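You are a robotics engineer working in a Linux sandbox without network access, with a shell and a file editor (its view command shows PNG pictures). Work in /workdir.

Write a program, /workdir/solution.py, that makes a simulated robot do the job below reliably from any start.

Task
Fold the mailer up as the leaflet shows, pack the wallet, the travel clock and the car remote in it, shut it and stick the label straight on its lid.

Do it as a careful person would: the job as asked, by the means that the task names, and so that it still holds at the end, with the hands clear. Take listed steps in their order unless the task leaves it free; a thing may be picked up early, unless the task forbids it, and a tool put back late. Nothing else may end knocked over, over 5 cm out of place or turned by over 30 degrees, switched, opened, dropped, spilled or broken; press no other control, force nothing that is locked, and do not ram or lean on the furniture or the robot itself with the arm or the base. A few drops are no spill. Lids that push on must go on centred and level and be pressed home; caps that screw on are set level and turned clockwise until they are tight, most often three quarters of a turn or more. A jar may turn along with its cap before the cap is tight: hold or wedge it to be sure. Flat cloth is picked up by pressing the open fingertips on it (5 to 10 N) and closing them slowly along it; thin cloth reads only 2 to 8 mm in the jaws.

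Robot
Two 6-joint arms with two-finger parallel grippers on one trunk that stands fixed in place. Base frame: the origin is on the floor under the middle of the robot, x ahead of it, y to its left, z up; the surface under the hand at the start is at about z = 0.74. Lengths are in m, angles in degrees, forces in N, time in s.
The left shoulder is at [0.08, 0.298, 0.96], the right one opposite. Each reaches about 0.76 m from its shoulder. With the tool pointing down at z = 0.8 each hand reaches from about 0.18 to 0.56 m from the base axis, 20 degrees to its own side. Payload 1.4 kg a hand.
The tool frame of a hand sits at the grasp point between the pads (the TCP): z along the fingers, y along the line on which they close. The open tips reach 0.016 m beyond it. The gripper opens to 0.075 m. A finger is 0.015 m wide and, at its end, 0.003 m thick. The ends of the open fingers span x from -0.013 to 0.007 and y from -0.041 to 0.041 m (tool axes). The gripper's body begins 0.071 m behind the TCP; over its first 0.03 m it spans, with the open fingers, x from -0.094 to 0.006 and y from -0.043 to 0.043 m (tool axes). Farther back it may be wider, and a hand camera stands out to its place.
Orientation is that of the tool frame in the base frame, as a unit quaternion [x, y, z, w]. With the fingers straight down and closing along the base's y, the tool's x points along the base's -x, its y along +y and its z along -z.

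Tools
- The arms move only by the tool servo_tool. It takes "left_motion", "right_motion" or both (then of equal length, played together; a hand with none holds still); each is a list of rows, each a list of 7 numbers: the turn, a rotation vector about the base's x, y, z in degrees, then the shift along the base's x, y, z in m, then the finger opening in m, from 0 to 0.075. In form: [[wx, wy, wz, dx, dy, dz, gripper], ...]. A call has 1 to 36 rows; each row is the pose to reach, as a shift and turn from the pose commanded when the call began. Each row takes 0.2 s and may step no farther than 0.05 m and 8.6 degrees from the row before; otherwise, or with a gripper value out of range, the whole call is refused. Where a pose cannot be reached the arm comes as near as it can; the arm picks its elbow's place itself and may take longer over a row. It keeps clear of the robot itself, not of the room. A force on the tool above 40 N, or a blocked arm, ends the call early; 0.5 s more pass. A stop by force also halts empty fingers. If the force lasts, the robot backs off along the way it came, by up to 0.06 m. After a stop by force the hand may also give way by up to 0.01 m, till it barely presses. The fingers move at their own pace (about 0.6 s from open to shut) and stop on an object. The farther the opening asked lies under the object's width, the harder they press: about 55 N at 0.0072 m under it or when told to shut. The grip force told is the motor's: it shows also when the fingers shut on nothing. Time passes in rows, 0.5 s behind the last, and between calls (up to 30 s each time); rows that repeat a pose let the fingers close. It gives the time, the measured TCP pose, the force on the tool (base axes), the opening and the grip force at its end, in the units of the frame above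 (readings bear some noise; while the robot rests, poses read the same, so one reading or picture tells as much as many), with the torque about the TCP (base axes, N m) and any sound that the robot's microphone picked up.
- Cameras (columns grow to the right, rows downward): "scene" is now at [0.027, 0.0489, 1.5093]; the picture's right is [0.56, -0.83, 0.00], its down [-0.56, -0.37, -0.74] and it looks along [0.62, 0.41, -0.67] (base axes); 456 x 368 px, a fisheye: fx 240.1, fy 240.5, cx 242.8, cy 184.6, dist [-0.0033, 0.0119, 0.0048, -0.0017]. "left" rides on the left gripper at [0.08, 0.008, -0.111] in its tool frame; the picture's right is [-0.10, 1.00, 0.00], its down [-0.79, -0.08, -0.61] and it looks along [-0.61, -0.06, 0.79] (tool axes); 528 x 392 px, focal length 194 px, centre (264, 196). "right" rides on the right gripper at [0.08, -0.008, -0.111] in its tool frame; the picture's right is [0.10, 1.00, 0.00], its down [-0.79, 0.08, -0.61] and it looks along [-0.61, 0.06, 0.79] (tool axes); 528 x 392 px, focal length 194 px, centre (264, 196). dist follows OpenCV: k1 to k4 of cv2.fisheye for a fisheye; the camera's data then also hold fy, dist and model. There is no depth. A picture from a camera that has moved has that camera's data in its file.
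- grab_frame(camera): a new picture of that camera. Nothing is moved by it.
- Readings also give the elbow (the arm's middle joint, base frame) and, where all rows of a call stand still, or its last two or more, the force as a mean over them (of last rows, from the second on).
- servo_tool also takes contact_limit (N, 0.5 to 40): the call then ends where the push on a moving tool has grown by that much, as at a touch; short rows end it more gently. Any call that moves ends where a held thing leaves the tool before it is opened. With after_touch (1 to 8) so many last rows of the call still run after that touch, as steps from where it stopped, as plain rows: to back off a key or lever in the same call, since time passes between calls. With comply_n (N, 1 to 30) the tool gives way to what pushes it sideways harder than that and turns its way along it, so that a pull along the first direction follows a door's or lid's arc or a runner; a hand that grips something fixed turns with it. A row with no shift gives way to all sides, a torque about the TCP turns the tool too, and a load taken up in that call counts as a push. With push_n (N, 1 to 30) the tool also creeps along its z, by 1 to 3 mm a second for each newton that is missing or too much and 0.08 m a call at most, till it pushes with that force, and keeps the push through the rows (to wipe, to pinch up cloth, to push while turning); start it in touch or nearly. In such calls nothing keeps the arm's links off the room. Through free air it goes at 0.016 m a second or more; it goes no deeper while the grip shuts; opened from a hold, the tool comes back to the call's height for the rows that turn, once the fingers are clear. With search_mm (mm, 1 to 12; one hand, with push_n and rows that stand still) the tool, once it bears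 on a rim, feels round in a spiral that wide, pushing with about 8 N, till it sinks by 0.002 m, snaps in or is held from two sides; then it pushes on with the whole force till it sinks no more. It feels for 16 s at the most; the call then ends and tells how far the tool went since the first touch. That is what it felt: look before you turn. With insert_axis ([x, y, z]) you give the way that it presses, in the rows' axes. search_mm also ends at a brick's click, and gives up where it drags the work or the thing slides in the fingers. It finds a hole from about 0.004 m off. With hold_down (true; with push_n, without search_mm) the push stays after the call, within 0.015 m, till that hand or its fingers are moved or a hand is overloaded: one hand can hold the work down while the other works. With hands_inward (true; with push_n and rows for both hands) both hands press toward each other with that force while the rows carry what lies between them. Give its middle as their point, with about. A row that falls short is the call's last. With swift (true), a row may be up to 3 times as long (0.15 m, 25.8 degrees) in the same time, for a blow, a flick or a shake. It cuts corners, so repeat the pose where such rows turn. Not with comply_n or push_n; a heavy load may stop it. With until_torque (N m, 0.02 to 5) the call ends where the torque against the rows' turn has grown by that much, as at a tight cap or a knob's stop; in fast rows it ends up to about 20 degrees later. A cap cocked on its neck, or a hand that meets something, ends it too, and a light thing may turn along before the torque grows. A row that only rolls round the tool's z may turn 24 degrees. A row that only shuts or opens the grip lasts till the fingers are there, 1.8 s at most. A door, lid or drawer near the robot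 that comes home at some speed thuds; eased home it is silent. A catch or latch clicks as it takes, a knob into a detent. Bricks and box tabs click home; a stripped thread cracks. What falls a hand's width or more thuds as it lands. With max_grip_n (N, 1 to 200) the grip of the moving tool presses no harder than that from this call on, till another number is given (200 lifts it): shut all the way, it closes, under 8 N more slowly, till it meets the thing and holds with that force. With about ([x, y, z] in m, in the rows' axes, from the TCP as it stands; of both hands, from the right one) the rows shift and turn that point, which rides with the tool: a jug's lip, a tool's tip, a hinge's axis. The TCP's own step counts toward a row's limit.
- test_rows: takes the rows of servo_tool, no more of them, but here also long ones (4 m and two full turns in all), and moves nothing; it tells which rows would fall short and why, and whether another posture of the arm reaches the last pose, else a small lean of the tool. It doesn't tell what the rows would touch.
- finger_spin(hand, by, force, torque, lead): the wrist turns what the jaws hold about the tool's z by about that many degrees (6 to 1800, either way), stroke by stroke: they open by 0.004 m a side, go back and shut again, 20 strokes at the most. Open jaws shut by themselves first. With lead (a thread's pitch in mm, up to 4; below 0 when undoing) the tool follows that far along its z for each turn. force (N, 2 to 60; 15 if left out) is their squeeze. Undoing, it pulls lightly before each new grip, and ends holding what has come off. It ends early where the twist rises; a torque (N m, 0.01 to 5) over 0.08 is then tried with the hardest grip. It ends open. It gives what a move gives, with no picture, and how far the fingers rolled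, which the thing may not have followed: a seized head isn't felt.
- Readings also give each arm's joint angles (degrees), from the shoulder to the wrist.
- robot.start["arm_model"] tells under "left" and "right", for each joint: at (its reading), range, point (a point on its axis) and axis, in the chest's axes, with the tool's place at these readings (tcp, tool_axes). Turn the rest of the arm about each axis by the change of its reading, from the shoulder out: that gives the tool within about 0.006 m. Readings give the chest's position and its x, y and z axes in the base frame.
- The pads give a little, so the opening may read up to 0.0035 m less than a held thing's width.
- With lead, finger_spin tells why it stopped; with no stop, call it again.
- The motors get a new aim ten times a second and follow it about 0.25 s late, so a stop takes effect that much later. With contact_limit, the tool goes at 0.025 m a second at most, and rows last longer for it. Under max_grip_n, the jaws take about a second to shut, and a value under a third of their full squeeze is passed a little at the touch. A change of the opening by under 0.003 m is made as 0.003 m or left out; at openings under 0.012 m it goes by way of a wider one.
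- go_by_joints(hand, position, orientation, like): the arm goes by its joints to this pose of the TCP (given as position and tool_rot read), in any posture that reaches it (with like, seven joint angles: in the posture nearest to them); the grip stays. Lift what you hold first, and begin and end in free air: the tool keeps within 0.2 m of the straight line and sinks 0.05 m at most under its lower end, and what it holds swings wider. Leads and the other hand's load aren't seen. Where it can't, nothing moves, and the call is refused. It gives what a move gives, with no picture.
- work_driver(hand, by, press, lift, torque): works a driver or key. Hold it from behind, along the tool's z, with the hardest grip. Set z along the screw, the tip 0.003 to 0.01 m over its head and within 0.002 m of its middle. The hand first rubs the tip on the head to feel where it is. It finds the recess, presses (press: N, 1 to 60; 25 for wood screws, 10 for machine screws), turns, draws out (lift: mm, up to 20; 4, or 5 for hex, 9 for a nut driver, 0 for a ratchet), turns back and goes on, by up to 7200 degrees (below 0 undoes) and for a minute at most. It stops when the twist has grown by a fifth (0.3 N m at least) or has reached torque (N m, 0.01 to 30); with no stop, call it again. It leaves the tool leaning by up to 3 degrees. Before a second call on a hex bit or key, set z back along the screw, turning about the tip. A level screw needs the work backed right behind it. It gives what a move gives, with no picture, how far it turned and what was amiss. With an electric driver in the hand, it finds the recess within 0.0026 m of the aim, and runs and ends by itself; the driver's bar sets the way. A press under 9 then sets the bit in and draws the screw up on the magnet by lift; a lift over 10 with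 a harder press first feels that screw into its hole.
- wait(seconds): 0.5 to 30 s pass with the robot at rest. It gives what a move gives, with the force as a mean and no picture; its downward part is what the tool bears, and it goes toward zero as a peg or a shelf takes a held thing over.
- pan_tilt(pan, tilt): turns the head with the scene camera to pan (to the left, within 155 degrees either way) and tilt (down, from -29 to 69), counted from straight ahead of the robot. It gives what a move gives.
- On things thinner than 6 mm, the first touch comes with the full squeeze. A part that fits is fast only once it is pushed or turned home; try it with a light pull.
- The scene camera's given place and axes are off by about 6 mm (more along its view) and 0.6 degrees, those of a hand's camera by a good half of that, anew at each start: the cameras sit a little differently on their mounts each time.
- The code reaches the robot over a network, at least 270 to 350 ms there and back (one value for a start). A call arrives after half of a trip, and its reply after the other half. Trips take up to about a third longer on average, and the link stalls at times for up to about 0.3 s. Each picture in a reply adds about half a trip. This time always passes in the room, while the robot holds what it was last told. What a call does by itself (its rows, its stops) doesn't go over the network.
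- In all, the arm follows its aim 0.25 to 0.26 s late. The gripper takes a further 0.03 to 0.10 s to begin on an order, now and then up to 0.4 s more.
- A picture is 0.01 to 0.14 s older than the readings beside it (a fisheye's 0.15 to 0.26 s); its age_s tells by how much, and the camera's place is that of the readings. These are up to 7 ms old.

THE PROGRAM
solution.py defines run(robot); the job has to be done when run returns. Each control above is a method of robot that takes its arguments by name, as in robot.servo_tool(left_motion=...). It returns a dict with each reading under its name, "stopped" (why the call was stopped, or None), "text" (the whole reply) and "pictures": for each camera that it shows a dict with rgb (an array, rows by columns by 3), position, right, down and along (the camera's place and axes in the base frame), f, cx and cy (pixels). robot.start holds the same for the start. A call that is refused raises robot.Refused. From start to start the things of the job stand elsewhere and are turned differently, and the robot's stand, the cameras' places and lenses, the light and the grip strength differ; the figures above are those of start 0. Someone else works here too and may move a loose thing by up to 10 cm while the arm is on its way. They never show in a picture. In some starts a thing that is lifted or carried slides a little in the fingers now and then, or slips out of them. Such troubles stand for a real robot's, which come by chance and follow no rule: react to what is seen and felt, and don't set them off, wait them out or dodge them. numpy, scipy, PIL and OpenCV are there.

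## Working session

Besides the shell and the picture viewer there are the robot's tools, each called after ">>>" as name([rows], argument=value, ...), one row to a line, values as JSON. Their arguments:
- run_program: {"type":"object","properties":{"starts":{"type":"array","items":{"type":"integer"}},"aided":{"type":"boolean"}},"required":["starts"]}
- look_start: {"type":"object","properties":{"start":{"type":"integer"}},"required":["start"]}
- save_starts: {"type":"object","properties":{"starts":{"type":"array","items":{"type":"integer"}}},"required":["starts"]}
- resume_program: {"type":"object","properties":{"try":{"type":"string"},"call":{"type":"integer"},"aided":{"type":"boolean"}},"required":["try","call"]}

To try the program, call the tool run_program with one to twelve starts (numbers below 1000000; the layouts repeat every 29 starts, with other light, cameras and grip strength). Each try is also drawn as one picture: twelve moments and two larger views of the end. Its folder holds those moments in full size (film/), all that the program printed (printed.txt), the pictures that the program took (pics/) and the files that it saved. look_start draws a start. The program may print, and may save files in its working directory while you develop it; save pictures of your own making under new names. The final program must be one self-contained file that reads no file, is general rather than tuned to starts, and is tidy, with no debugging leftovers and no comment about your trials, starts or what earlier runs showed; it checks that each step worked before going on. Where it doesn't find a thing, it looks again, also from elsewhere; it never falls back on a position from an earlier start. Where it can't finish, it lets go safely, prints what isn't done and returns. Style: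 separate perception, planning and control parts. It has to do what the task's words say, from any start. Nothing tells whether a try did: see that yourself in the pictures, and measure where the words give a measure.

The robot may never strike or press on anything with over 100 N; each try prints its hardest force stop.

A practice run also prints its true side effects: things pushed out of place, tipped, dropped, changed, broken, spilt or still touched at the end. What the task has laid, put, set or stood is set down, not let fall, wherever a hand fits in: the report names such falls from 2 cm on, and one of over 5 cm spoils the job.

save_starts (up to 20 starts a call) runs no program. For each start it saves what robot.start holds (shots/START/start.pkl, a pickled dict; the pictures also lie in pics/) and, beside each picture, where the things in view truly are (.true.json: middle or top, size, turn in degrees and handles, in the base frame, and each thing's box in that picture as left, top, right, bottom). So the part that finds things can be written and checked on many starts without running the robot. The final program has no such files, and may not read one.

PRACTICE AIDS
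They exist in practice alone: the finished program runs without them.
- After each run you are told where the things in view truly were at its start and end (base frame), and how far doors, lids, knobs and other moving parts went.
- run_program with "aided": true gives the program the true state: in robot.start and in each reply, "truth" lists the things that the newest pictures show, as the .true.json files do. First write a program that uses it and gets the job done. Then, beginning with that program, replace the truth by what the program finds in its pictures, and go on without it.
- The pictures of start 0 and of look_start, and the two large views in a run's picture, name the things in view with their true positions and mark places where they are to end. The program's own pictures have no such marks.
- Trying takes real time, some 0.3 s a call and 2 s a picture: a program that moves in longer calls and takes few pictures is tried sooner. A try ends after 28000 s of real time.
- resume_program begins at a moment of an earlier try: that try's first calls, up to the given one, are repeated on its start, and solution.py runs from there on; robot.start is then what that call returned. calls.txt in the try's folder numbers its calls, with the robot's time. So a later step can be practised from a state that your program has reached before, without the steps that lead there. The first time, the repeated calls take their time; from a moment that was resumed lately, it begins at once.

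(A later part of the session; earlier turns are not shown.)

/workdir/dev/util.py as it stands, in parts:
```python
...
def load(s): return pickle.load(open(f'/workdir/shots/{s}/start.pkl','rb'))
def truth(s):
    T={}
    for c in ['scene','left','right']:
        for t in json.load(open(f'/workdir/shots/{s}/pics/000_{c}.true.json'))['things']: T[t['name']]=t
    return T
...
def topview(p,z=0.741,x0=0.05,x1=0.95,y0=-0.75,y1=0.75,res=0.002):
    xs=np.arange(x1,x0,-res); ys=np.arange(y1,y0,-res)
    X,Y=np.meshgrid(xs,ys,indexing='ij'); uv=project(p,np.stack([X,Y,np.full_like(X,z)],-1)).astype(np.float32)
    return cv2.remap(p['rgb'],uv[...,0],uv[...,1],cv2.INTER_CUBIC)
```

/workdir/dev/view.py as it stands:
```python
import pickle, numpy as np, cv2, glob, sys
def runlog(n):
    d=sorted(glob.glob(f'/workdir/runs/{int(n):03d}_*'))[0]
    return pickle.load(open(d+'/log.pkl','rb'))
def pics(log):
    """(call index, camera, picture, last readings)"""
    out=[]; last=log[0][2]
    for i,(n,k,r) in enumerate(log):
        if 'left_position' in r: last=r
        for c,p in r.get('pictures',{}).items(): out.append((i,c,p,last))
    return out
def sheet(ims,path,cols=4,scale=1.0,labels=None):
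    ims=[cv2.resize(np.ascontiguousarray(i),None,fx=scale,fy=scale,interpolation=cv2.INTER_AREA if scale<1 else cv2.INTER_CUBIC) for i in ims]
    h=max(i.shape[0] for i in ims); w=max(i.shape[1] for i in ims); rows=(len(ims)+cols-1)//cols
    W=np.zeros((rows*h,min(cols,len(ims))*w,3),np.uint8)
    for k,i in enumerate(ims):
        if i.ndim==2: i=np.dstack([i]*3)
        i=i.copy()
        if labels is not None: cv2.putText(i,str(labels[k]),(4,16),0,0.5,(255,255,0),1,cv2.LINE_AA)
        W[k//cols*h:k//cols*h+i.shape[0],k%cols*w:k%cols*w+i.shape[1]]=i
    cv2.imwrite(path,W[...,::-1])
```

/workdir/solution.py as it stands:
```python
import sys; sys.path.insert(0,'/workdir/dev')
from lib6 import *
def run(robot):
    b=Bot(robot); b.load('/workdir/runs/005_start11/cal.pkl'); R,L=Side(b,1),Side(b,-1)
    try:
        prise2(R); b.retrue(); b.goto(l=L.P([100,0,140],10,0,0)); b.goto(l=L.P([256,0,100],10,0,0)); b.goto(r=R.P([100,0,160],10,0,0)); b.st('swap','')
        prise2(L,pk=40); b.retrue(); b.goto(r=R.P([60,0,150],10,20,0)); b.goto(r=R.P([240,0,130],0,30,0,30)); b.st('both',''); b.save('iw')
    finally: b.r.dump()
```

```bash
cd /workdir; for n in 079 083 085 088 089 090 091; do echo "=== $n"; cat runs/${n}_start11/solution.py | grep -v '^import\|^sys.path\|^from' ; echo '-- out'; head -c 1800 runs/${n}_start11/printed.txt; done
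```

```text
=== 079
def run(robot):
    b=Bot(robot); b.load('/workdir/runs/071_start11/V.pkl'); b.n0=234; R,L=Side(b,1),Side(b,-1); reanchor(b); b.arm['left'].g=0.018
    try:
        b.move(l=[heel(L,95,85,20)],r=[fpin(R,0)]); b.move(0.02,l=[heel(L,95,170,20,y=-60)]); b.goto(l=L.P([220,0,200],10,30,0)); dropfront(R); b.retrue(); b.st('free',''); b.save('box')
        b.exp=BOX; b.skip=('tf',)
        b.goto(r=R.P([200,-20,240],0,45,45)); holdtuck(L)
        foldwing(R); b.look('r','scene'); b.save('wingR')
        droptuck(L); b.retrue(); b.goto(l=L.P([210,50,220],0,50,45,head=-25)); holdtuck(R); foldwing(L); b.look('l'); b.save('wings')
    finally: b.r.dump()
-- out
NOTE stops so far 1, the hardest at 40 N
NOTE stops so far 1, the hardest at 40 N
NOTE stops so far 1, the hardest at 40 N
NOTE stops so far 1, the hardest at 40 N
NOTE stops so far 1, the hardest at 40 N
NOTE stops so far 1, the hardest at 40 N
free bw=90 fw=90 lfe=89 liw=86 low=90 lwt=93 riw=88 row=90 rwt=91 [0 0 1] 0 0
CHECKPOINT box 240
NOTE stops so far 1, the hardest at 40 N
NOTE stops so far 1, the hardest at 40 N
NOTE stops so far 1, the hardest at 40 N
NOTE stops so far 1, the hardest at 40 N
NOTE stops so far 1, the hardest at 40 N
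NOTE stops so far 1, the hardest at 40 N
tuck l [-47  45 188] [-1 -1  8] bw=90 fw=90 lfe=89 liw=86 low=90 lwt=93 riw=88 row=90 rwt=91 [-1 -3  2] 0 0
NOTE stops so far 1, the hardest at 40 N
NOTE stops so far 1, the hardest at 40 N
at wing bw=90 fw=90 lfe=89 liw=86 low=90 lwt=93 riw=88 row=90 rwt=91 [ 0 -3  2] 0 0
NOTE stops so far 1, the hardest at 40 N
w40 l [-47  45 188] [-1 -1  8] r [124  12 124] [ 1  4 -1] bw=90 fw=90 lfe=89 liw=86 low=90 lwt=93 riw=88 rlw=46 row=90 rwt=91 [-1 -4  2] 0 0
NOTE stops so far 1, the hardest at 40 N
w100 l [-47  45 187] [-1 -1  8] r [ 79  -3 128] [ 2 -2  1] bw=90 fw=90 lfe=89 liw=86 low=90 lwt=93 riw=88 rlw=100 row=90 rwt=91 [-1 -4  2] 0 0
NOTE stops so far 1, the hardest at 40 N
w160 l [-47  46 188] [ 0 -1  7] r [ 48  30 127] [ 2 -2  2] bw=90 fw=90 lfe=89 liw=86 low=90 lwt=93 riw=88 rlw=163 row=90 rwt=91 [-1 -4  2] 0 0
NOTE stops so far 1, the hardest at 40 N
rest bw=90 fw=90 lfe=89 liw=86 low=90 lwt=93 riw=88 rlw=86 row=90 rwt=91 [-1 -4  2] 0 0
CHECKPOINT wingR 254
NOTE stops so far 1, the hardest at 40 N
NOTE stops so far 1, the hardest at 40 N
NOTE stops so far 1, the hardest at 40 N
NOTE stops so far 1, the hardest at 40 N
NOTE stops so far 1, the hardest at 40 N
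NOTE stops so far 1, the hardest=== 083
def run(robot):
    b=Bot(robot); b.load('/workdir/runs/079_start11/wings.pkl'); R,L=Side(b,1),Side(b,-1); S=R
    def go(tag,*way,v=0.008,hold=2):
        S.move(v,w=list(way),hold=hold)
        if DRY[0]: b.st(tag)
        else:
            A=b.ang(); t=b.tr(); print(tag,[round(A.get(k,-1)) for k in('l','tf','rlw','llw')],b.where('right',b.arm['right'].pt).round(),np.round(b.last['right_contact_force']),b.last['right_width'],(b.B(np.array(t['centre'])).round(),t['tilt']) if t else '',b.last.get('heard',''))
    try:
        b.goto(l=L.P([230,-40,200],10,40,30,head=-20))
        L.goto(w=wpin(L,25,up=90,aw=83)); L.move(w=[wpin(L,25,aw=83)],hold=0); L.move(w=[wpin(L,0,aw=83)],hold=4); L.move(w=[wpin(L,0,2)])
        go('t70',*[tpin(S,0,6,a=a) for a in range(0,71,5)])
        go('back',*[tpin(S,0,0,a=a) for a in range(65,44,-5)],tpin(S,30,a=45),hold=2); go('out',tpin(S,30,a=45,up=55),v=0.02); b.save('tuck')
        b.exp=dict(BOX,rlw=86,llw=76,tf=38); b.skip=('tf','llw')
        go('over',tpin(S,75,a=20,up=55),vpush(S,0,38,0,off=25),v=0.02); b.exp=None
        go('b60',*[vpush(S,0,a) for a in range(40,61,5)])
        go('b90',*[vpush(S,0,a) for a in range(65,91,5)])
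        go('b125',*[vpush(S,0,a) for a in range(95,126,5)]); b.look('l'); b.save('b125')
        go('V',*[vhold(S,0,125,dg=d,n=I(d,[0,10],[0,7])) for d in (30,25,20,15,10,5,0,-4)],hold=3); b.look('l'); b.save('V')
        L.move(w=[wpin(L,0,aw=83)],hold=0); L.move(w=[wpin(L,25,aw=83)],hold=3); L.move(0.02,w=[wpin(L,25,up=90,aw=83)],hold=0);  b.goto(l=L.P([230,-40,200],10,40,30,head=-20))
        go('p20',*[vhold(S,p,dg=-4) for p in range(5,21,5)])
        go('p40',*[vhold(S,p,dg=-4) for p in range(25,41,5)])
        go('p60',*[vhold(S,p,dg=-4) for p in range(45,61,5)]); b.look('l'); b.save('in')
    finally: b.r.dump()
-- out
t70 [-1, 71, 86, 76] [ 49.  19. 172.] [4. 3. 3.] 0.0019 (array([ 3., -5.,  2.]), 0) 
back [-1, 35, 86, 76] [ 48.  25. 185.] [ 0.  0. -1.] 0.0301 (array([ 3., -5.,  2.]), 0) 
out [-1, 35, 86, 76] [103. -16. 225.] [ 0.  2. -1.] 0.0301 (array([ 3., -5.,  2.]), 0) 
CHECKPOINT tuck 278
over [-1, 35, 86, 76] [  2.  20. 226.] [-2. -1. -0.] 0.0746 (array([ 2., -5.,  2.]), 0) 
b60 [-1, 71, 86, 76] [  3.   6. 183.] [2. 1. 4.] 0.0746 (array([ 2., -5.,  2.]), 0) 
b90 [-1, 118, 86, 76] [ 14. -11. 139.] [-7. -3.  1.] 0.0747 (array([ 2., -5.,  2.]), 0) 
b125 [-1, 148, 86, 75] [ 16.  12. 114.] [-1.  1.  2.] 0.0747 (array([ 3., -4.,  2.]), 0) 
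CHECKPOINT b125 283
V [-1, 143, 86, 80] [  8.   5. 126.] [ 2.  0. -1.] 0.036 (array([-3., -9.,  2.]), 0) 
CHECKPOINT V 285
p20 [8, 144, 86, 83] [  6. -12. 117.] [2. 1. 2.] 0.0358 (array([ -5., -16.,   1.]), 0) 
p40 [25, 148, 86, 86] [  4. -24.  97.] [2. 0. 3.] 0.036 (array([ -7., -20.,   2.]), 0) 
p60 [48, 148, 88, 88] [  3. -31.  73.] [1. 0. 5.] 0.0362 (array([ -7., -21.,   1.]), 0) 
CHECKPOINT in 293
=== 085
def run(robot):
    b=Bot(robot); b.load('/workdir/runs/083_start11/tuck.pkl'); R,L=Side(b,1),Side(b,-1); S=R
    def go(tag,*way,v=0.008,hold=2,ax=None):
        S.move(v,w=list(way),hold=hold); F=np.zeros(3)
        if ax: F=trim(b,'right',way[-1],ax)
        if DRY[0]: b.st(tag)
        else:
            A=b.ang(); t=b.tr(); print(tag,[round(A.get(k,-1)) for k in('l','tf','rlw','llw')],b.B(way[-1][0]+way[-1][1]@way[-1][4]).round(),b.B(actual(b,'right')).round(),F.round(1),b.last['right_width'],b.B(np.array(t['centre'])).round() if t else '',b.last.get('heard',''))
        return F
    try:
        go('over',tpin(S,75,a=20,up=55),vpush(S,0,15,0,off=20,r=85),vpush(S,0,38,0,off=15),v=0.02)
        go('b125',*[vpush(S,0,a) for a in range(40,141,5)])
        go('off',*[vpush(S,0,a,0) for a in range(130,79,-10)],vpush(S,0,80,0,off=8,r=34))
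        go('b115',*[vpush(S,0,a,I(a,[80,120],[0,0.5]),r=34) for a in range(80,116,5)],ax=(1,2))
        go('V',*[vhold(S,0,dg=d,n=I(d,[0,10],[0,2.5])) for d in (36,28,20,15,10,5,0)],hold=3); b.look('l'); b.save('V')
        L.move(w=[wpin(L,0,aw=83)],hold=0); L.move(w=[wpin(L,25,aw=83)],hold=3); L.move(0.02,w=[wpin(L,25,up=90,aw=83)],hold=0);  b.goto(l=L.P([230,-40,200],10,40,30,head=-20))
        go('p40',*[vhold(S,p) for p in range(5,41,5)])
        F=go('p70',*[vhold(S,p) for p in range(45,71,5)],ax=(2,)); b.look('l'); b.save('in'); f=-F[2]
        go('let',lidpush(S,70,20,38,f),lidpush(S,70,10,48,f),lidpush(S,70,0,60,f),hold=3)
        go('p90',*[lidpush(S,p,f=f) for p in range(75,91,5)])
        go('f12',lidpush(S,90,f=12)); go('f20',lidpush(S,90,f=20))
        go('up',lidpush(S,90,f=0),vtip(S,(-14,130),0,60,side=-1)); b.look('l'); b.save('shut')
    finally: b.r.dump()
-- out
over [-1, 35, 86, 76] [  0.  38. 211.] [  3.  36. 205.] [0. 0. 0.] 0.0746 [ 2. -5.  2.] 
b125 [-1, 148, 86, 72] [  0.  21. 136.] [  7.  27. 132.] [0. 0. 0.] 0.0749 [5. 1. 2.] 
off [-1, 79, 86, 72] [  0.  18. 183.] [  2.  15. 181.] [0. 0. 0.] 0.0746 [5. 1. 2.] 
b115 [-1, 115, 86, 71] [  0.  18. 154.] [  3.  19. 153.] [-0.   2.  -0.1] 0.0747 [5. 3. 2.] 
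STOP stopped in row 11 (right hand): the held thing left the tool
V [-1, 132, 86, 75] [  0.  19. 151.] [  4.  18. 143.] [0. 0. 0.] 0.0317 [-0. -2.  2.] 
CHECKPOINT V 288
p40 [31, 134, 88, 88] [ -0. -24. 113.] [  1. -18. 115.] [0. 0. 0.] 0.0317 [-2. -4.  2.] 
p70 [68, 130, 89, 89] [  0. -35.  71.] [  2. -34.  71.] [ 0.  0. -4.] 0.0314 [-2. -4.  1.] 
CHECKPOINT in 295
let [72, 104, 89, 89] [ -0. -17.  98.] [  3. -15.  92.] [0. 0. 0.] 0.0603 [-1. -5.  1.] 
p90 [92, 88, 89, 89] [ -0. -22.  74.] [  1. -19.  72.] [0. 0. 0.] 0.0603 [-1. -5.  1.] 
f12 [92, 88, 89, 89] [ -0. -22.  74.] [  1. -18.  72.] [0. 0. 0.] 0.0603 [-1. -5.  1.] 
f20 [92, 88, 89, 89] [ -0. -22.  74.] [  0. -19.  72.] [0. 0. 0.] 0.0603 [-1. -5.  1.] 
up [91, 88, 89, 89] [ -0. -14. 130.] [  2. -14. 130.] [0. 0. 0.] 0.0603 [-2. -5.  1.] 
CHECKPOINT shut 301
=== 088
def run(robot):
    b=Bot(robot); b.load('/workdir/runs/085_start11/shut.pkl'); R,L=Side(b,1),Side(b,-1); S=R
    def rep(tag):
        if DRY[0]: return b.st(tag)
        t=b.tr('label'); print(tag,b.B(actual(b,'right')).round(1),b.last['right_width'],np.round(b.last['right_contact_force']),(b.B(np.array(t['centre'])).round(),t['yaw'],t['tilt'],t['size'],t['foot_top_z']) if t else '',b.last.get('heard',''))
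    try:
        b.k_box=b.box.copy(); b.box=np.array([0.376,-0.354,D(-106)])
        b.goto(r=lpin(S,44,0,70,fw=42)); b.goto(l=L.P([290,-20,130],0,50,0,75)); S.move(w=[lpin(S,44,3,3,fw=42)]); S.move(w=[lpin(S,44,fw=42)]); rep('at'); b.look('r')
        S.move(w=[lpin(S,0,fw=42)],hold=4); rep('shut'); b.look('r','l'); b.save('pin')
        S.move(0.003,w=[lpin(S,0,0,12,fw=42)]); rep('12'); b.look('r')
        S.move(0.005,w=[lpin(S,0,0,40,fw=42)]); rep('40'); b.look('r','l'); b.save('up')
    finally: b.r.dump()
-- out
at [ -0.2 -23.7  75.9] 0.0443 [-1.  1.  1.] (array([ 0.,  0., 75.]), -106.0, 0, [0.062, 0.07, 0.0], [0.815, 0.816]) 
Traceback (most recent call last):
  File "solution.py", line 11, in run
    S.move(w=[lpin(S,0,fw=42)],hold=4); rep('shut'); b.look('r','l'); b.save('pin')
    ~~~~~~^^^^^^^^^^^^^^^^^^^^^^^^^^^^
  File "/workdir/dev/lib4.py", line 9, in move
    def move(z,v=0.01,hold=2,**k): z.b.move(v,hold,**{z.n[a]:w for a,w in k.items()})
                                   ~~~~~~~~^^^^^^^^^^^^^^^^^^^^^^^^^^^^^^^^^^^^^^^^^^
  File "/workdir/dev/lib2.py", line 25, in move
    s.play({{'l':'left','r':'right'}[h]:s.lpath({'l':'left','r':'right'}[h],w,v) for h,w in k.items()},hold)
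    ~~~~~~^^^^^^^^^^^^^^^^^^^^^^^^^^^^^^^^^^^^^^^^^^^^^^^^^^^^^^^^^^^^^^^^^^^^^^^^^^^^^^^^^^^^^^^^^^^^^^^^^^
  File "/workdir/dev/lib3.py", line 23, in play
    if DRY[0] is None: return super().play(paths,hold,**kw)
                              ~~~~~~~~~~~~^^^^^^^^^^^^^^^^^
  File "/workdir/dev/lib1.py", line 15, in play
    return super().play(out,hold,**kw)
           ~~~~~~~~~~~~^^^^^^^^^^^^^^^
  File "/workdir/dev/lib0.py", line 61, in play
    if 'held thing' not in s.last['stopped']: raise RuntimeError(s.last['stopped'])
                                              ^^^^^^^^^^^^^^^^^^^^^^^^^^^^^^^^^^^^^
RuntimeError: stopped in row 1 (right hand): the force on the tool passed its limit at 40 N (the readings are from after the stop); the commanded pose is now the measured one
=== 089
def run(robot):
    b=Bot(robot); b.load('/workdir/runs/085_start11/shut.pkl'); R,L=Side(b,1),Side(b,-1); S=R; b.n0=307
    def rep(tag):
        if DRY[0]: return b.st(tag)
        t=b.tr('label'); print(tag,b.B(actual(b,'right')).round(1),b.last['right_width'],np.round(b.last['right_contact_force']),(b.B(np.array(t['centre'])).round(),t['yaw'],t['tilt'],t['size'],t['foot_top_z']) if t else '',b.last.get('heard',''))
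    try:
        b.k_box=b.box.copy(); b.box=np.array([0.376,-0.354,D(-106)]); reanchor(b); b.arm['right'].pt=np.array([0,0,0.016]); b.arm['right'].g=0; b.arm['left'].g=0.075
        rep('0'); b.look('r','l')
        S.move(0.003,w=[lpin(S,0,-4,25,fw=42)]); rep('25'); b.look('r')
        S.move(0.003,w=[lpin(S,0,-4,40,fw=42)]); rep('40'); b.look('r','l')
        S.move(0.005,w=[lpin(S,0,0,80,fw=42)]); rep('80'); b.look('r','l'); b.save('up')
    finally: b.r.dump()
-- out
0 [ -0.9 -19.8  87.3] 0.0002 [-4.  1.  4.] (array([-0.,  4., 85.]), -108.0, 5, [0.062, 0.07, 0.0], [0.814, 0.836]) 
25 [ -0.  -19.9  98.3] 0.0002 [ 0.  1. -1.] (array([ 1.,  3., 91.]), -108.0, 23, [0.062, 0.07, 0.0], [0.815, 0.847]) 
40 [  0.3 -19.5 112.3] 0.0002 [ 1.  1. -1.] (array([ 1.,  0., 98.]), -108.0, 39, [0.062, 0.07, 0.0], [0.815, 0.861]) 
80 [ -0.4 -23.2 152.7] 0.0002 [ 0. -1. -1.] (array([  2.,  -7., 134.]), -109.0, 51, [0.062, 0.07, 0.0], [0.846, 0.902]) 
CHECKPOINT up 317
=== 090
def run(robot):
    b=Bot(robot); b.load('/workdir/runs/089_start11/up.pkl'); R,L=Side(b,1),Side(b,-1); S=R
    def rep(tag):
        if DRY[0]: return b.st(tag)
        t=b.tr('label'); m=b.tr('mailer lid'); print(tag,b.B(actual(b,'right')).round(1),b.last['right_width'],np.round(b.last['right_contact_force']),(b.B(np.array(t['centre'])).round(),t['yaw'],t['tilt'],t['foot_top_z']) if t else '',b.B(np.array(m['centre'])).round() if m else '',b.last.get('heard',''))
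    try:
        b.box=np.array([0.406,0.033,D(-91)])
        T=lambda y,z,g=0,fw=58,side=0: Q(S,[0,y,z],rz(D(3))@bo(fw,0,90),g,side=side,d=0)
        H=lambda x,y,z,f=0: L.P([x,y,z],0,35,0,0,(0,0,-f))
        b.goto(l=H(150,20,160)); b.goto(r=T(-15,160)); S.move(w=[T(-13,120)]); rep('over'); b.look('l')
        S.move(0.003,w=[T(-13,106)]); rep('touch')
        S.move(0.003,w=[T(-18,96),T(-22,86),T(-23,80)]); rep('down'); b.look('l','r')
        L.move(w=[H(10,22,100),H(10,22,75),H(10,22,75,8)]); rep('held'); b.look('r'); b.save('held')
        S.move(w=[T(-23,80,8,side=1)],hold=4); rep('open'); b.look('r')
        S.move(0.003,w=[T(-30,79,8,side=1)]); rep('7'); b.look('r')
        S.move(0.003,w=[T(-45,79,8,side=1)]); rep('22'); b.look('r')
        S.move(w=[T(-70,100,8,side=1)]); rep('out'); b.look('r'); b.save('out')
    finally: b.r.dump()
-- out
over [  2.  -12.5 117.4] 0.0002 [-1.  0.  0.] (array([  2.,   8., 102.]), -91.0, 36, [0.821, 0.863]) [ 0.  0. 70.] 
touch [  2.4 -12.6 102.2] 0.0002 [-0.  2.  1.] (array([ 2., 10., 91.]), -91.0, 28, [0.814, 0.848]) [ 0.  0. 70.] 
down [  0.  -22.4  79.7] 0.0002 [ 0. -1.  1.] (array([ 1.,  4., 78.]), -92.0, 4, [0.812, 0.825]) [-1. -1. 70.] 
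held [ -0.4 -22.3  79.2] 0.0002 [ 1. -0.  1.] (array([ 1.,  4., 78.]), -92.0, 2, [0.812, 0.824]) [-1. -1. 70.] 
CHECKPOINT held 327
open [  0.8 -23.   75.2] 0.0083 [ 0.  1. -0.] (array([ 1.,  3., 76.]), -92.0, 3, [0.811, 0.82]) [-1. -1. 70.] 
7 [  0.9 -30.7  75.2] 0.0083 [ 0.  2. -1.] (array([ 1.,  2., 74.]), -92.0, 3, [0.811, 0.817]) [-1. -1. 70.] 
22 [  1.7 -45.8  73. ] 0.0083 [ 0.  1. -1.] (array([ 1.,  2., 73.]), -92.0, 3, [0.811, 0.814]) [-1. -1. 70.] 
out [  1.8 -69.9  94. ] 0.0083 [0. 0. 0.] (array([ 1.,  2., 73.]), -92.0, 3, [0.811, 0.814]) [-1. -1. 70.] 
CHECKPOINT out 335
=== 091
def run(robot):
    b=Bot(robot); b.load('/workdir/runs/079_start11/box.pkl'); R,L=Side(b,1),Side(b,-1)
    def rep(tag,name,h):
        if DRY[0]: return b.st(tag)
        t=b.tr(name); m=b.tr(); print(tag,b.B(actual(b,h)).round(),b.last[h+'_width'],np.round(b.last[h+'_contact_force']),(b.B(np.array(t['centre'])).round(),round(t['yaw']-np.degrees(b.box[2])),t['tilt']) if t else '',(b.B(np.array(m['centre'])).round(),m['tilt']) if m else '',b.last.get('heard',''))
    def pack(S,name,at,w,Rg,off,Rp,x,y,z):
        h={'r':'right','l':'left'}[S.n['w']]; box=b.box.copy()
        def G(g,up): return b.P([*off,5.5+up],rz(-np.pi/2)@Rg,g)
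        best=None
        for k in (0,180):
            b.box=np.array([at[0],at[1],D(at[2]+k)]); m=min(b.arm[h].solve(*G(0,u)[:2])[1] for u in (0,110))
            if best is None or m>best[0]: best=(m,b.box.copy())
        b.box=best[1]; b.exp=None; S.goto(w=G(75,110)); b.look(S.n['w']); S.move(w=[G(75,0)]); S.move(w=[G(w-4,0)],hold=4); S.move(0.02,w=[G(w-4,110)]); b.box=box; rep('got',name,h)
        P=lambda up,g,back=0: b.P(np.array([x,y-back,z])+up*np.array([0,-0.1,1]),rz(-np.pi/2)@Rp,g)
        b.exp=BOX; S.goto(w=P(110,w-4,70)); S.move(0.02,w=[P(90,w-4)]); b.st('over',''); b.look(S.n['w'])
        for u in (12,0): S.move(0.006,w=[P(u,w-4)]); rep('u%d'%u,name,h)
        S.move(w=[P(0,w+5)],hold=3); rep('let',name,h); S.move(w=[P(90,w+5)]); rep('out',name,h); b.look(S.n['w'])
        S.move(0.03,w=[P(110,w+5,70)]); S.goto(w=S.P([260,-60,200],10,20,0,40)); b.retrue()
    try:
        b.goto(r=R.P([260,-60,200],10,20,0,40))
        pack(R,'car remote',(0.535,-0.195,34-90),34,bo(41,0,0),(0,14),bo(41,0,0),38,15,21)
        pack(L,'travel clock',(0.325,0.33,50-90),50,bo(35,0,0),(0,12),bo(41,0,0),-28,15,21)
        pack(L,'wallet',(0.401,0.49,153),56,bo(0,0,-90),(28,0),rotx(18)@bo(0,-15,-90),0,10,48)
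        b.save('packed')
    finally: b.r.dump()
-- out
STOP stopped in row 6 (right hand): the held thing left the tool;
got [218. 132. 116.] 0.0294 [ 2.  1. -1.] (array([212., 140.,   8.]), 119, 0) (array([0., 0., 1.]), 0) 
over bw=91 fw=90 lfe=89 low=90 lwt=93 riw=88 row=90 rwt=91 [-95 -75   1] -36 0
NOTE the right forearm leant on something, up to 8 N 
u12 [23. 30. 65.] 0.0294 [-2. -2.  8.] (array([212., 140.,   8.]), 119, 0) (array([-102.,  -77.,    9.]), 9) 
NOTE the right forearm leant on something, up to 7 N 
u0 [18. 40. 65.] 0.0294 [-2. -3.  7.] (array([212., 140.,   8.]), 119, 0) (array([-105.,  -78.,   12.]), 12) 
NOTE the right forearm leant on something, up to 7 N 
let [18. 40. 65.] 0.0386 [-2. -4.  7.] (array([212., 140.,   8.]), 119, 0) (array([-105.,  -78.,   12.]), 12) 
NOTE the right forearm leant on something, up to 8 N 
out [ 38.   6. 112.] 0.0386 [ 0.  0. -1.] (array([212., 140.,   8.]), 119, 0) (array([-104.,  -80.,    1.]), 0) 
got [-175. -106.  115.] 0.0496 [-1.  0. -1.] (array([-166., -108.,  119.]), 172, 0) (array([0., 0., 1.]), 0) 
over bw=91 fw=90 lbe=89 liw=86 low=90 lwt=93 rwt=91 [0 0 1] 0 0
u12 [-27.  10.  30.] 0.0496 [-0.  0.  0.] (array([-28.,  -3.,  33.]), 91, 5) (array([0., 0., 1.]), 0) 
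u0 [-27.  10.  18.] 0.0496 [ 0. -0.  1.] (array([-28.,  -3.,  21.]), 91, 5) (array([0., 0., 1.]), 0) 
let [-26.  10.  18.] 0.0546 [1. 0. 0.] (array([-29.,  -2.,  11.]), 91, 0) (array([0., 0., 1.]), 0) 
out [-28.   5. 111.] 0.0546 [ 0.  0. -1.] (array([-29.,  -2.,  11.]), 91, 0) (array([0., 0., 1.]), 0) 
UNREACHABLE left [0.414 0.394 0.955] [18.234 38.695 59.898 91.734 19.856 54.2  ]
NOTE left hand out of reach, approached as far as the arm can row 7 (row 7: joint 4 at its end (1 is at the shoulder); short by 0.01 m and 2.0 degrees)
Traceback (most recent call last):
```

View /workdir/runs/091_start11/film.png

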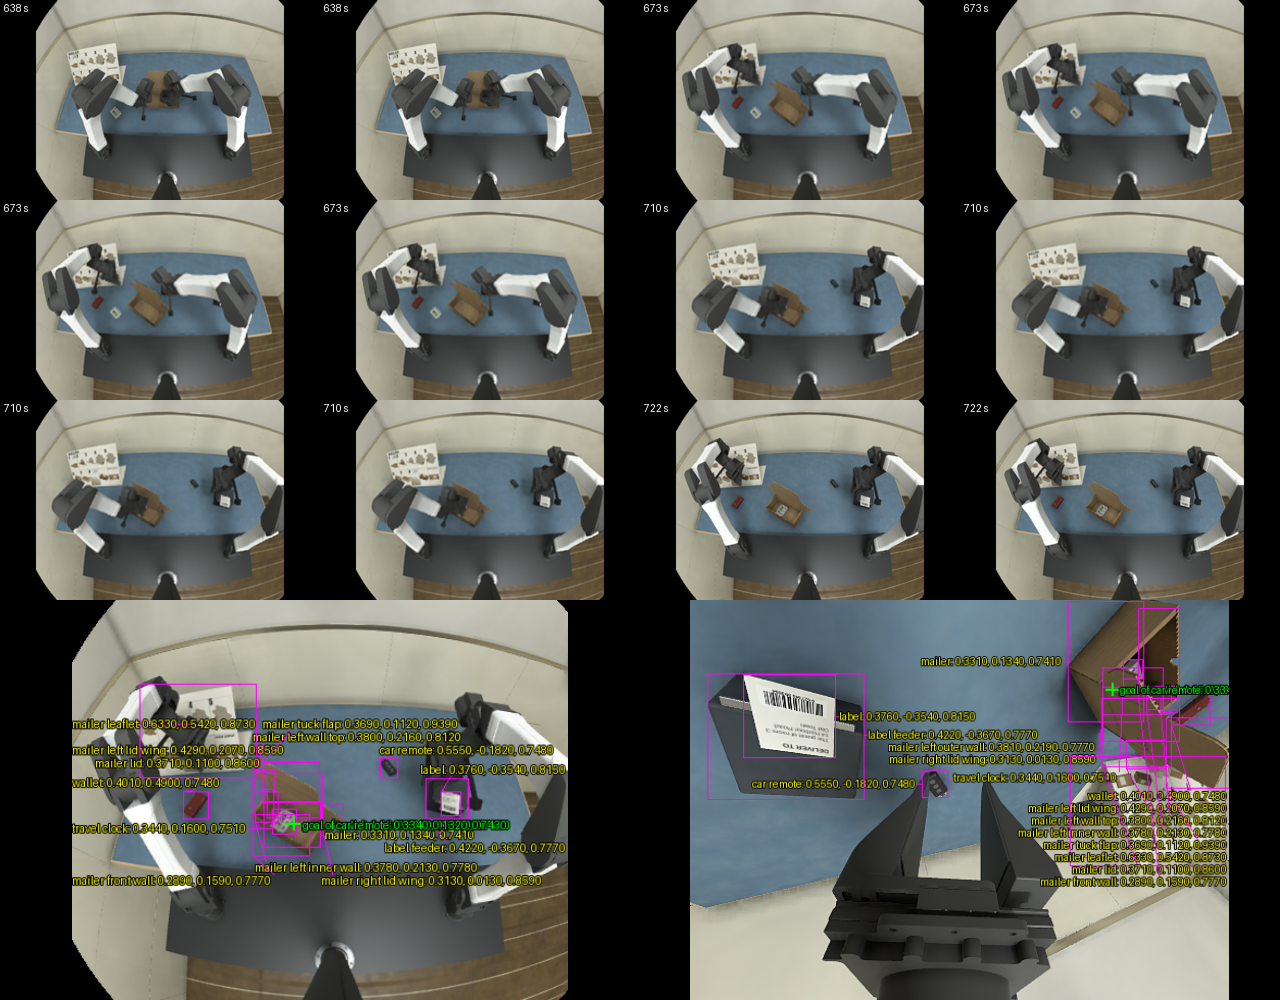

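```bash
cd /workdir; for n in 069 070 072 073 075 078; do echo "=== $n"; cat runs/${n}_start11/solution.py | grep -v '^import\|^sys.path\|^from' | sed -n '2p;/try:/,$p' | cut -c1-220 ; echo '-- out'; grep -v '^ *File\|^    [a-zA-Z~^]*[ (.^~]\|^ *[~^]*$' runs/${n}_start11/printed.txt | cut -c1-200 | head -c 1500; done
```

```text
=== 069
    b=Bot(robot); b.load('/workdir/runs/068_start11/V.pkl'); R,L=Side(b,1),Side(b,-1); S=R; w='r'
    try:
        S.move(0.004,w=[palm(S,95,76,16,3),palm(S,95,75,16,20)],hold=1); b.st('p20',w); tab(b,w)
        for g in (10.5,10,9.5,9,8.5):
            S.move(w=[palm(S,95,75,g,20)],hold=4); b.st('g%.1f'%g,''); tab(b,w)
            if heard(b,0): break
            S.move(w=[palm(S,95,75,14,20)],hold=2); tab(b,w)
        S.move(w=[palm(S,95,75,14,27)],hold=2); b.st('p27',''); tab(b,w); b.save('p')
    finally: b.r.dump()
-- out
p20 r [ 92 -36  70] [-1 -3 22] bw=59 fw=90 rbe=90 rfe=90 riw=118 row=90 rwt=55 [0 1 1] 1 0
g10.5 bw=59 fw=90 rbe=90 rfe=90 riw=115 row=90 rwt=64 [0 1 1] 1 0
g10.0 bw=59 fw=90 rbe=90 rfe=90 riw=109 row=90 rwt=69 [0 1 1] 1 0
g9.5 bw=59 fw=90 rbe=90 rfe=90 riw=109 row=90 rwt=69 [0 1 1] 1 0
g9.0 bw=59 fw=90 rbe=90 rfe=90 riw=109 row=90 rwt=69 [0 1 1] 1 0
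g8.5 bw=59 fw=90 rbe=90 rfe=90 riw=109 row=90 rwt=69 [0 1 1] 1 0
p27 bw=59 fw=90 rbe=89 rfe=90 riw=108 row=90 rwt=70 [0 1 1] 1 0
CHECKPOINT p 147
=== 070
    b=Bot(robot); b.load('/workdir/runs/068_start11/V.pkl'); R,L=Side(b,1),Side(b,-1); S=R; w='r'
    try:
        S.move(w=[palm(S,95,88,11)],hold=3); tab(b,w)
        S.move(0.004,w=[palm(S,95,77,11,0),palm(S,95,76,11,12,4,3)],hold=1); b.st('p12',w); tab(b,w)
        for lam,f in ((4,12),(6,14),(8,16),(10,18),(10,24)):
            S.move(w=[palm(S,95,76,16,f,lam,3)],hold=3); b.st('lam%d'%lam,w); tab(b,w)
            if heard(b,0): break
        b.save('p')
    finally: b.r.dump()
-- out
STOP stopped in row 9 (right hand): the held thing left the tool;
p12 r [ 89 -34  71] [2 2 8] bw=59 fw=90 rbe=90 rfe=90 riw=118 row=90 rwt=61 [0 2 2] 1 0
lam4 r [ 87 -35  71] [ 2  1 10] bw=59 fw=90 rbe=90 rfe=90 riw=113 row=90 rwt=61 [0 2 2] 1 0
lam6 r [ 86 -35  70] [ 1  1 11] bw=59 fw=90 rbe=90 rfe=90 riw=106 row=90 rwt=69 [0 2 1] 1 0
lam8 r [ 86 -35  69] [ 3 -1 15] bw=59 fw=90 rbe=90 rfe=90 riw=105 row=90 rwt=70 [0 2 1] 1 0
lam10 r [ 85 -35  69] [ 5 -2 17] bw=59 fw=90 rbe=90 rfe=93 riw=106 row=90 rwt=69 [0 2 1] 1 0
lam10 r [ 85 -36  68] [ 3 -2 24] bw=59 fw=90 rbe=90 rfe=93 riw=106 row=90 rwt=69 [0 2 1] 1 0
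CHECKPOINT p 143
=== 072
    b=Bot(robot); b.load('/workdir/runs/071_start11/V.pkl'); R,L=Side(b,1),Side(b,-1); S=L; w='l'
    try:
        S.move(w=[clamp(S,16)],hold=0); S.move(w=[clamp(S,0)],hold=4); b.st('shut',''); tab(b,w)
        dropfront(R); b.goto(r=R.P([200,-60,200],10,28,45))
        S.move(w=[clamp(S,0,0,14)]); b.st('down',w); tab(b,w)
        for lam in (8,14,20,26):
            S.move(w=[clamp(S,0,lam,14)],hold=2); tab(b,w)
            if not DRY[0]: print('   lam',lam,np.degrees(rv(b.arm['left'].pose(b.q('left'))[1]@clamp(S,0)[1].T)).round(1),b.last['left_ft_torque'],b.tr()['tilt'],b.ang().get('lwt'))
            if heard(b,0): break
        b.st('end',w); b.save('p')
    finally: b.r.dump()
-- out
shut bw=89 fw=90 lbe=90 lfe=90 liw=123 low=90 lwt=56 rfe=89 riw=88 row=90 rwt=91 [0 2 1] 0 0
down l [-94   8  42] [-1 -1 19] bw=90 fw=90 lbe=90 lfe=90 liw=121 low=90 lwt=58 [0 2 2] 0 0
   lam 8 [ 2.9 -1.7  0.6] [-1.09, 0.24, -0.24] 0 60.3
   lam 14 [ 4.2 -1.7  1.2] [-1.69, 0.4, -0.25] 0 61.0
   lam 20 [ 5.2 -1.8  1.7] [-2.16, 0.46, -0.28] 0 61.7
   lam 26 [ 6.7 -1.8  2. ] [-2.51, 0.59, -0.39] 0 63.5
end l [-42  20  41] [-6 -1 19] bw=90 fw=90 lbe=90 lfe=90 liw=116 low=90 lwt=64 [53 17  1] 1 0
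CHECKPOINT p 232
=== 073
    b=Bot(robot); b.load('/workdir/runs/071_start11/V.pkl'); R,L=Side(b,1),Side(b,-1); S=L; w='l'
    try:
        go('shut',palm(S,95,84,0))
        go('touch',palm(S,95,76,0,6))
        go('open',palm(S,88,76,28,6))
        for f in (14,22,30): go('f%d'%f,palm(S,88,75,28,f,0,2),v=0.004)
        go('ease',palm(S,88,76,26,0))
        go('up',palm(S,88,82,26,0))
        go('shut',palm(S,95,82,0,0))
        for f in (8,16,24):
            go('f%d'%f,palm(S,95,75,0,f),v=0.004)
        go('open',palm(S,95,75,14,24))
        go('ease',palm(S,95,80,14,0)); b.save('p')
    finally: b.r.dump()
-- out
shut [None, None, None] [-194.4  -54.8  270.7] [0.1, -0.4, -0.4] 
touch [None, None, None] [-199.9  -68.5  244.6] [0.2, -1.2, 0.1] 
open [None, None, None] [-194.2  -66.1  244.6] [-0.8, 0.5, -0.8] 
f14 [None, None, None] [-197.2  -81.8  223.5] [0.3, 0.3, -0.8] 
f22 [None, None, None] [-206.8 -101.4  202.7] [-0.9, -0.8, 0.5] 
f30 [None, None, None] [-218.7 -121.5  184.2] [0.0, 0.2, 0.0] 
ease [None, None, None] [-185.4  -53.   264.2] [0.7, -0.3, -1.5] 
up [None, None, None] [-185.5  -53.   269.8] [1.4, -0.2, -1.0] 
shut [None, None, None] [-193.7  -53.9  269.7] [1.9, -0.3, 0.5] 
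f8 [None, None, None] [-202.8  -71.8  237.3] [0.1, 0.0, 0.2] 
f16 [None, None, None] [-213.9  -90.9  215.2] [0.5, 0.0, 0.4] 
f24 [None, None, None] [-225.  -110.5  195.7] [-0.4, 0.2, 0.0] 
open [None, None, None] [-225.2 -110.3  195.6] [0.7, 0.7, 0.2] 
ease [None, None, None] [-194.   -52.8  268.3] [0.1, 0.7, 0.8] 
CHECKPOINT p 235
=== 075
    b=Bot(robot); b.load('/workdir/runs/068_start11/V.pkl'); R,L=Side(b,1),Side(b,-1); S=R; w='r'; h='right'
    try:
        go('touch',palm(S,95,76,16,0),palm(S,95,75,16,10),v=0.005)
        for k in range(3):
            go('shut',palm(S,95,75,0,12))
            go('press',palm(S,95,75,0,18),hold=0)
            go('open',palm(S,95,75,40,18,0,2),hold=4)
            if heard(b,0): break
        go('ease',palm(S,95,80,20,0)); b.save('p')
    finally: b.r.dump()
-- out
touch [90, 59, 90, 49, 124] [ 92.3 -34.5  72.2] [-1.2, 0.2, 11.0]     tab [84.19  4.95] w 0.0149 0.9 z 72.2
shut [90, 59, 90, 57, 122] [ 94.5 -34.8  71.4] [0.7, 1.1, 12.3]     tab [92.31  3.72] w 0.0082 52.4 z 71.4
press [90, 59, 90, 58, 122] [ 94.7 -35.6  70.2] [-2.0, 0.1, 19.1]     tab [92.28  3.67] w 0.0082 52.9 z 70.2
open [90, 60, 88, 59, 92] [ 84.1 -35.7  71.1] [-1.7, 1.4, 17.0]     tab [57.29 14.71] w 0.04 0.0 z 71.1
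shut [90, 60, 90, 69, 111] [ 94.8 -34.6  70.3] [-1.9, -0.5, 11.3]     tab [92.54  2.68] w 0.0083 56.0 z 70.3
press [90, 60, 90, 69, 111] [ 94.4 -35.5  69.3] [0.5, 1.7, 20.7]     tab [92.54  2.68] w 0.0083 56.2 z 69.3
open [90, 60, 88, 69, 82] [ 83.3 -35.7  70.1] [-0.7, 2.1, 16.0]     tab [56.87 13.64] w 0.0402 0.1 z 70.1
shut [90, 60, 90, 69, 111] [ 94.9 -34.6  70.5] [-2.5, -0.8, 10.7]     tab [92.53  2.66] w 0.0083 55.8 z 70.5
press [90, 60, 90, 69, 111] [ 94.7 -35.2  69.3] [-2.0, -0.5, 19.1]     tab [92.51  2.62] w 0.0083 56.4 z 69.3
open [90, 60, 88, 71, 80] [ 83.5 -35.5  70.1] [0.6, 2.4, 16.6]     tab [56.8  13.46] w 0.0402 0.0 z 70.1
STOP stopped in row 7 (right hand): the held thing left the tool;
ease [90, 60, 90, 62, 110] [ 94.3 -34.6  79.2] [1.4, 0.8, -1.7]     tab [81.7   4.31] w 0.0202 0.8 z 79.2
CHECKPOINT p 148
=== 078
    b=Bot(robot); b.load('/workdir/runs/077_start11/p.pkl'); R,L=Side(b,1),Side(b,-1); S=R; w='r'; h='right'
    try:
        b.move(r=[heel(S,96,75,22,12)]); st=dict(fw=90,bw=59,liw=50,row=90,rwt=90,riw=90,rfe=90,rbe=90); b.exp=st; b.skip=('fw','riw','rwt','row','rfe','rbe')
        dropfront(L); b.st('free','')
        L.goto(w=L.P([200,60,200],20,40,90,50)); L.goto(w=back(L,55,0,x=120,off=10)); L.move(w=[back(L,55,0,off=10)]); b.st('at',''); b.exp=None
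        for a in (70,80,90,100):
            L.move(0.015,w=[back(L,x) for x in (a-5,a)]); b.st('bw%d'%a,'l')
        L.move(0.015,w=[back(L,a,0) for a in range(95,79,-5)]+[back(L,80,0,off=20),back(L,80,0,x=170,off=20)]); b.st('rest','')
        b.save('p'); b.look('l')
    finally: b.r.dump()
-- out
free bw=60 fw=90 liw=47 rbe=89 rfe=89 riw=86 row=90 rwt=94 [0 2 2] 1 0
at bw=60 fw=90 rbe=89 rfe=89 riw=86 row=90 rwt=94 [0 1 2] 1 0
bw70 l [-63 116 177] [ 0  1 -1] bw=70 fw=90 rbe=89 rfe=89 riw=86 row=90 rwt=94 [0 1 2] 1 1
bw80 l [-65  85 188] [-1  5  0] bw=71 fw=90 l=8 rbe=89 rfe=89 riw=86 row=90 rwt=94 tf=2 [-2 -4  6] 4 2
bw90 l [-67  55 192] [-1  5  0] bw=71 fw=90 l=16 rbe=89 rfe=89 riw=87 row=90 rwt=94 tf=3 [ -4 -11   7] 8 3
bw100 l [-68  22 188] [-1  5  1] bw=72 fw=90 l=29 rbe=89 rfe=89 riw=87 row=90 rwt=93 tf=3 [ -5 -14   6] 9 2
rest bw=72 fw=90 l=12 rbe=89 rfe=89 riw=88 row=90 rwt=92 [ -4 -13   4] 9 1
CHECKPOINT p 157
```

```bash
cd /workdir; cat > dev/t22.py <<'E'
import sys; sys.path.insert(0,'/workdir/dev')
from util import *
for s in range(29):
    T=truth(s)
    print(s,[(k,t['centre'],t['size'],t['yaw'],t['tilt']) for k,t in T.items() if 'leaflet' in k or ('mailer' not in k and k not in('wallet','travel clock','car remote','label','label feeder'))], {tuple(T[k]['size']) for k in ('wallet','travel clock','car remote','label','label feeder','mailer') if k in T}-{(0.092,0.056,0.016),(0.072,0.05,0.016),(0.078,0.034,0.016),(0.062,0.07,0.0),(0.12,0.118,0.075),(0.196,0.098,0.003)})
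E
python3 dev/t22.py; ls runs/067_start0/pics runs/060_start0/pics | tr '\n' ' '; cat runs/067_start0/solution.py; cat runs/060_start0/solution.py; cat runs/067_start0/printed.txt; python3 -c "
import json;print(json.load(open('/workdir/shots/3/pics/000_scene.json')));print(json.load(open('/workdir/shots/3/pics/000_left.json')))"
```

```text
0 [] set()
1 [] set()
2 [] set()
3 [] set()
4 [] set()
5 [] set()
6 [] set()
7 [] set()
8 [] set()
9 [] set()
10 [] set()
11 [] set()
12 [] set()
13 [] set()
14 [] set()
15 [] set()
16 [] set()
17 [] set()
18 [] set()
19 [] set()
20 [] set()
21 [] set()
22 [] set()
23 [] set()
24 [] set()
25 [] set()
26 [] set()
27 [] set()
28 [] set()
runs/060_start0/pics: 000_left.json 000_left.png 000_right.json 000_right.png 000_scene.json 000_scene.png 006_scene.json 006_scene.png  runs/067_start0/pics: 000_left.json 000_left.png 000_right.json 000_right.png 000_scene.json 000_scene.png import time
def run(robot):
    t=time.time(); robot.wait(seconds=20); print(round(t%1000),round(time.time()%1000))
import sys; sys.path.insert(0,'/workdir/dev')
from lib4 import *
def run(robot):
    b=Bot(robot)
    try:
        for h in SIDE: b.arm[h].cmd=b.q(h); b.arm[h].goal=b.arm[h].pose(b.arm[h].cmd)
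        b.play({h:b.jpath(h,[0.2,0.5*SIDE[h],1.02],orient(0,0,40*SIDE[h])) for h in SIDE})
        for pan,tilt in((0,58),(35,45),(-35,45)):
            b.r.pan_tilt(pan=pan,tilt=tilt)
        b.r.grab_frame(camera='scene')
    finally: b.r.dump()
810 820
{'position': [0.0175, -0.0137, 1.4802], 'right': [-0.2105, -0.9776, 0.0], 'down': [-0.8758, 0.1885, -0.4443], 'along': [0.4343, -0.0935, -0.8959], 'f': 240.1, 'cx': 242.8, 'cy': 184.6, 'fy': 240.5, 'dist': [-0.0033, 0.0119, 0.0048, -0.0017], 'model': 'fisheye', 'age_s': 0.183}
{'position': [0.1874, 0.0611, 1.0668], 'right': [0.0947, 0.9955, 0.0143], 'down': [0.7914, -0.084, 0.6055], 'along': [0.6039, -0.046, -0.7957], 'f': 194.4, 'cx': 264.0, 'cy': 196.0, 'age_s': 0.051}
```

```bash
cd /workdir; cat > dev/t23.py <<'E'
import sys; sys.path.insert(0,'/workdir/dev')
from util import *
np.set_printoptions(suppress=True,precision=2,linewidth=200)
for s in range(0,29,2):
    T=truth(s); S=load(s); out=[]
    for c in ('scene','left','right'):
        p=S['pictures'][c]; f=cv2.GaussianBlur(p['rgb'].astype(np.float32),(0,0),1)+5
        w=np.log(f[...,0]/f[...,2]); g=np.log(f[...,0]/f[...,1]); b=f.mean(2)
        m=w<-0.3; k=(w>0.4)&(g<0.45); n=(abs(w)<0.25)&(b>150)
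        out.append('%s tab %.2f %.2f %3.0f card %.2f %.2f %3.0f wh %.2f'%(c[0],np.median(w[m]),np.median(g[m]),np.median(b[m]),np.median(w[k]),np.median(g[k]),np.median(b[k]),np.median(w[n]) if n.any() else 9))
    print(s,' | '.join(out))
from view import *
L=runlog(60); p=[x for x in pics(L) if x[1]=='scene'][-1][2]
sheet([p['rgb'],cv2.resize(topview(p,res=0.003),(500,300))],'v/a.png',2,1.7)
E
python3 dev/t23.py 2>&1 | grep -v Warn
```

```text
  return _methods._mean(a, axis=axis, dtype=dtype,
  ret = ret.dtype.type(ret / rcount)
0 s tab nan nan nan card 0.59 0.23  75 wh 0.12 | l tab -0.30 -0.20 138 card 0.50 0.17 141 wh 0.14 | r tab -0.32 -0.20 120 card 0.53 0.17  74 wh 0.15
2 s tab nan nan nan card 0.64 0.23  92 wh 0.24 | l tab nan nan nan card 0.52 0.15 126 wh 0.18 | r tab nan nan nan card 0.61 0.20 118 wh 0.22
4 s tab -0.31 -0.21 109 card 0.50 0.16  83 wh 0.13 | l tab nan nan nan card 0.59 0.21 141 wh 0.19 | r tab -0.30 -0.20 132 card 0.52 0.18  80 wh 0.19
6 s tab nan nan nan card 0.54 0.19  81 wh 0.14 | l tab nan nan nan card 0.56 0.21 148 wh 0.18 | r tab nan nan nan card 0.60 0.23 106 wh 0.20
8 s tab nan nan nan card 0.57 0.22  75 wh 0.17 | l tab -0.30 -0.19 141 card 0.52 0.18  92 wh 0.18 | r tab -0.30 -0.20 107 card 0.56 0.19  71 wh 0.19
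10 s tab nan nan nan card 0.53 0.19  81 wh 0.18 | l tab nan nan nan card 0.57 0.20 125 wh 0.20 | r tab -0.30 -0.21 146 card 0.48 0.15 165 wh 0.17
12 s tab nan nan nan card 0.53 0.20 136 wh 0.17 | l tab nan nan nan card 0.60 0.26  93 wh 0.21 | r tab nan nan nan card 0.58 0.22  89 wh 0.20
14 s tab nan nan nan card 0.59 0.24 118 wh 0.18 | l tab nan nan nan card 0.52 0.20 162 wh 0.16 | r tab nan nan nan card 0.55 0.22 150 wh 0.13
16 s tab nan nan nan card 0.56 0.19  79 wh 0.19 | l tab nan nan nan card 0.57 0.20 100 wh 0.16 | r tab nan nan nan card 0.57 0.19  82 wh 0.22
18 s tab nan nan nan card 0.61 0.23  69 wh 0.21 | l tab nan nan nan card 0.59 0.22  97 wh 0.19 | r tab -0.31 -0.20 110 card 0.56 0.18  66 wh 0.17
20 s tab nan nan nan card 0.64 0.28  81 wh 0.19 | l tab nan nan nan card 0.59 0.25  84 wh 0.24 | r tab -0.31 -0.18 131 card 0.48 0.19  87 wh 0.12
22 s tab -0.30 -0.21 126 card 0.54 0.17  83 wh 0.15 | l tab -0.30 -0.22 140 card 0.52 0.16 153 wh 0.15 | r tab nan nan nan card 0.54 0.16 101 wh 0.18
24 s tab nan nan nan card 0.54 0.17 108 wh 0.16 | l tab nan nan nan card 0.58 0.21 154 wh 0.02 | r tab nan nan nan card 0.59 0.20  91 wh 0.21
26 s tab nan nan nan card 0.52 0.19  82 wh 0.14 | l tab nan nan nan card 0.52 0.20 162 wh 0.11 | r tab nan nan nan card 0.53 0.20 105 wh 0.10
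28 s tab -0.33 -0.15   7 card 0.61 0.21  92 wh 0.20 | l tab nan nan nan card 0.58 0.20 147 wh 0.23 | r tab nan nan nan card 0.58 0.20 146 wh 0.14
```

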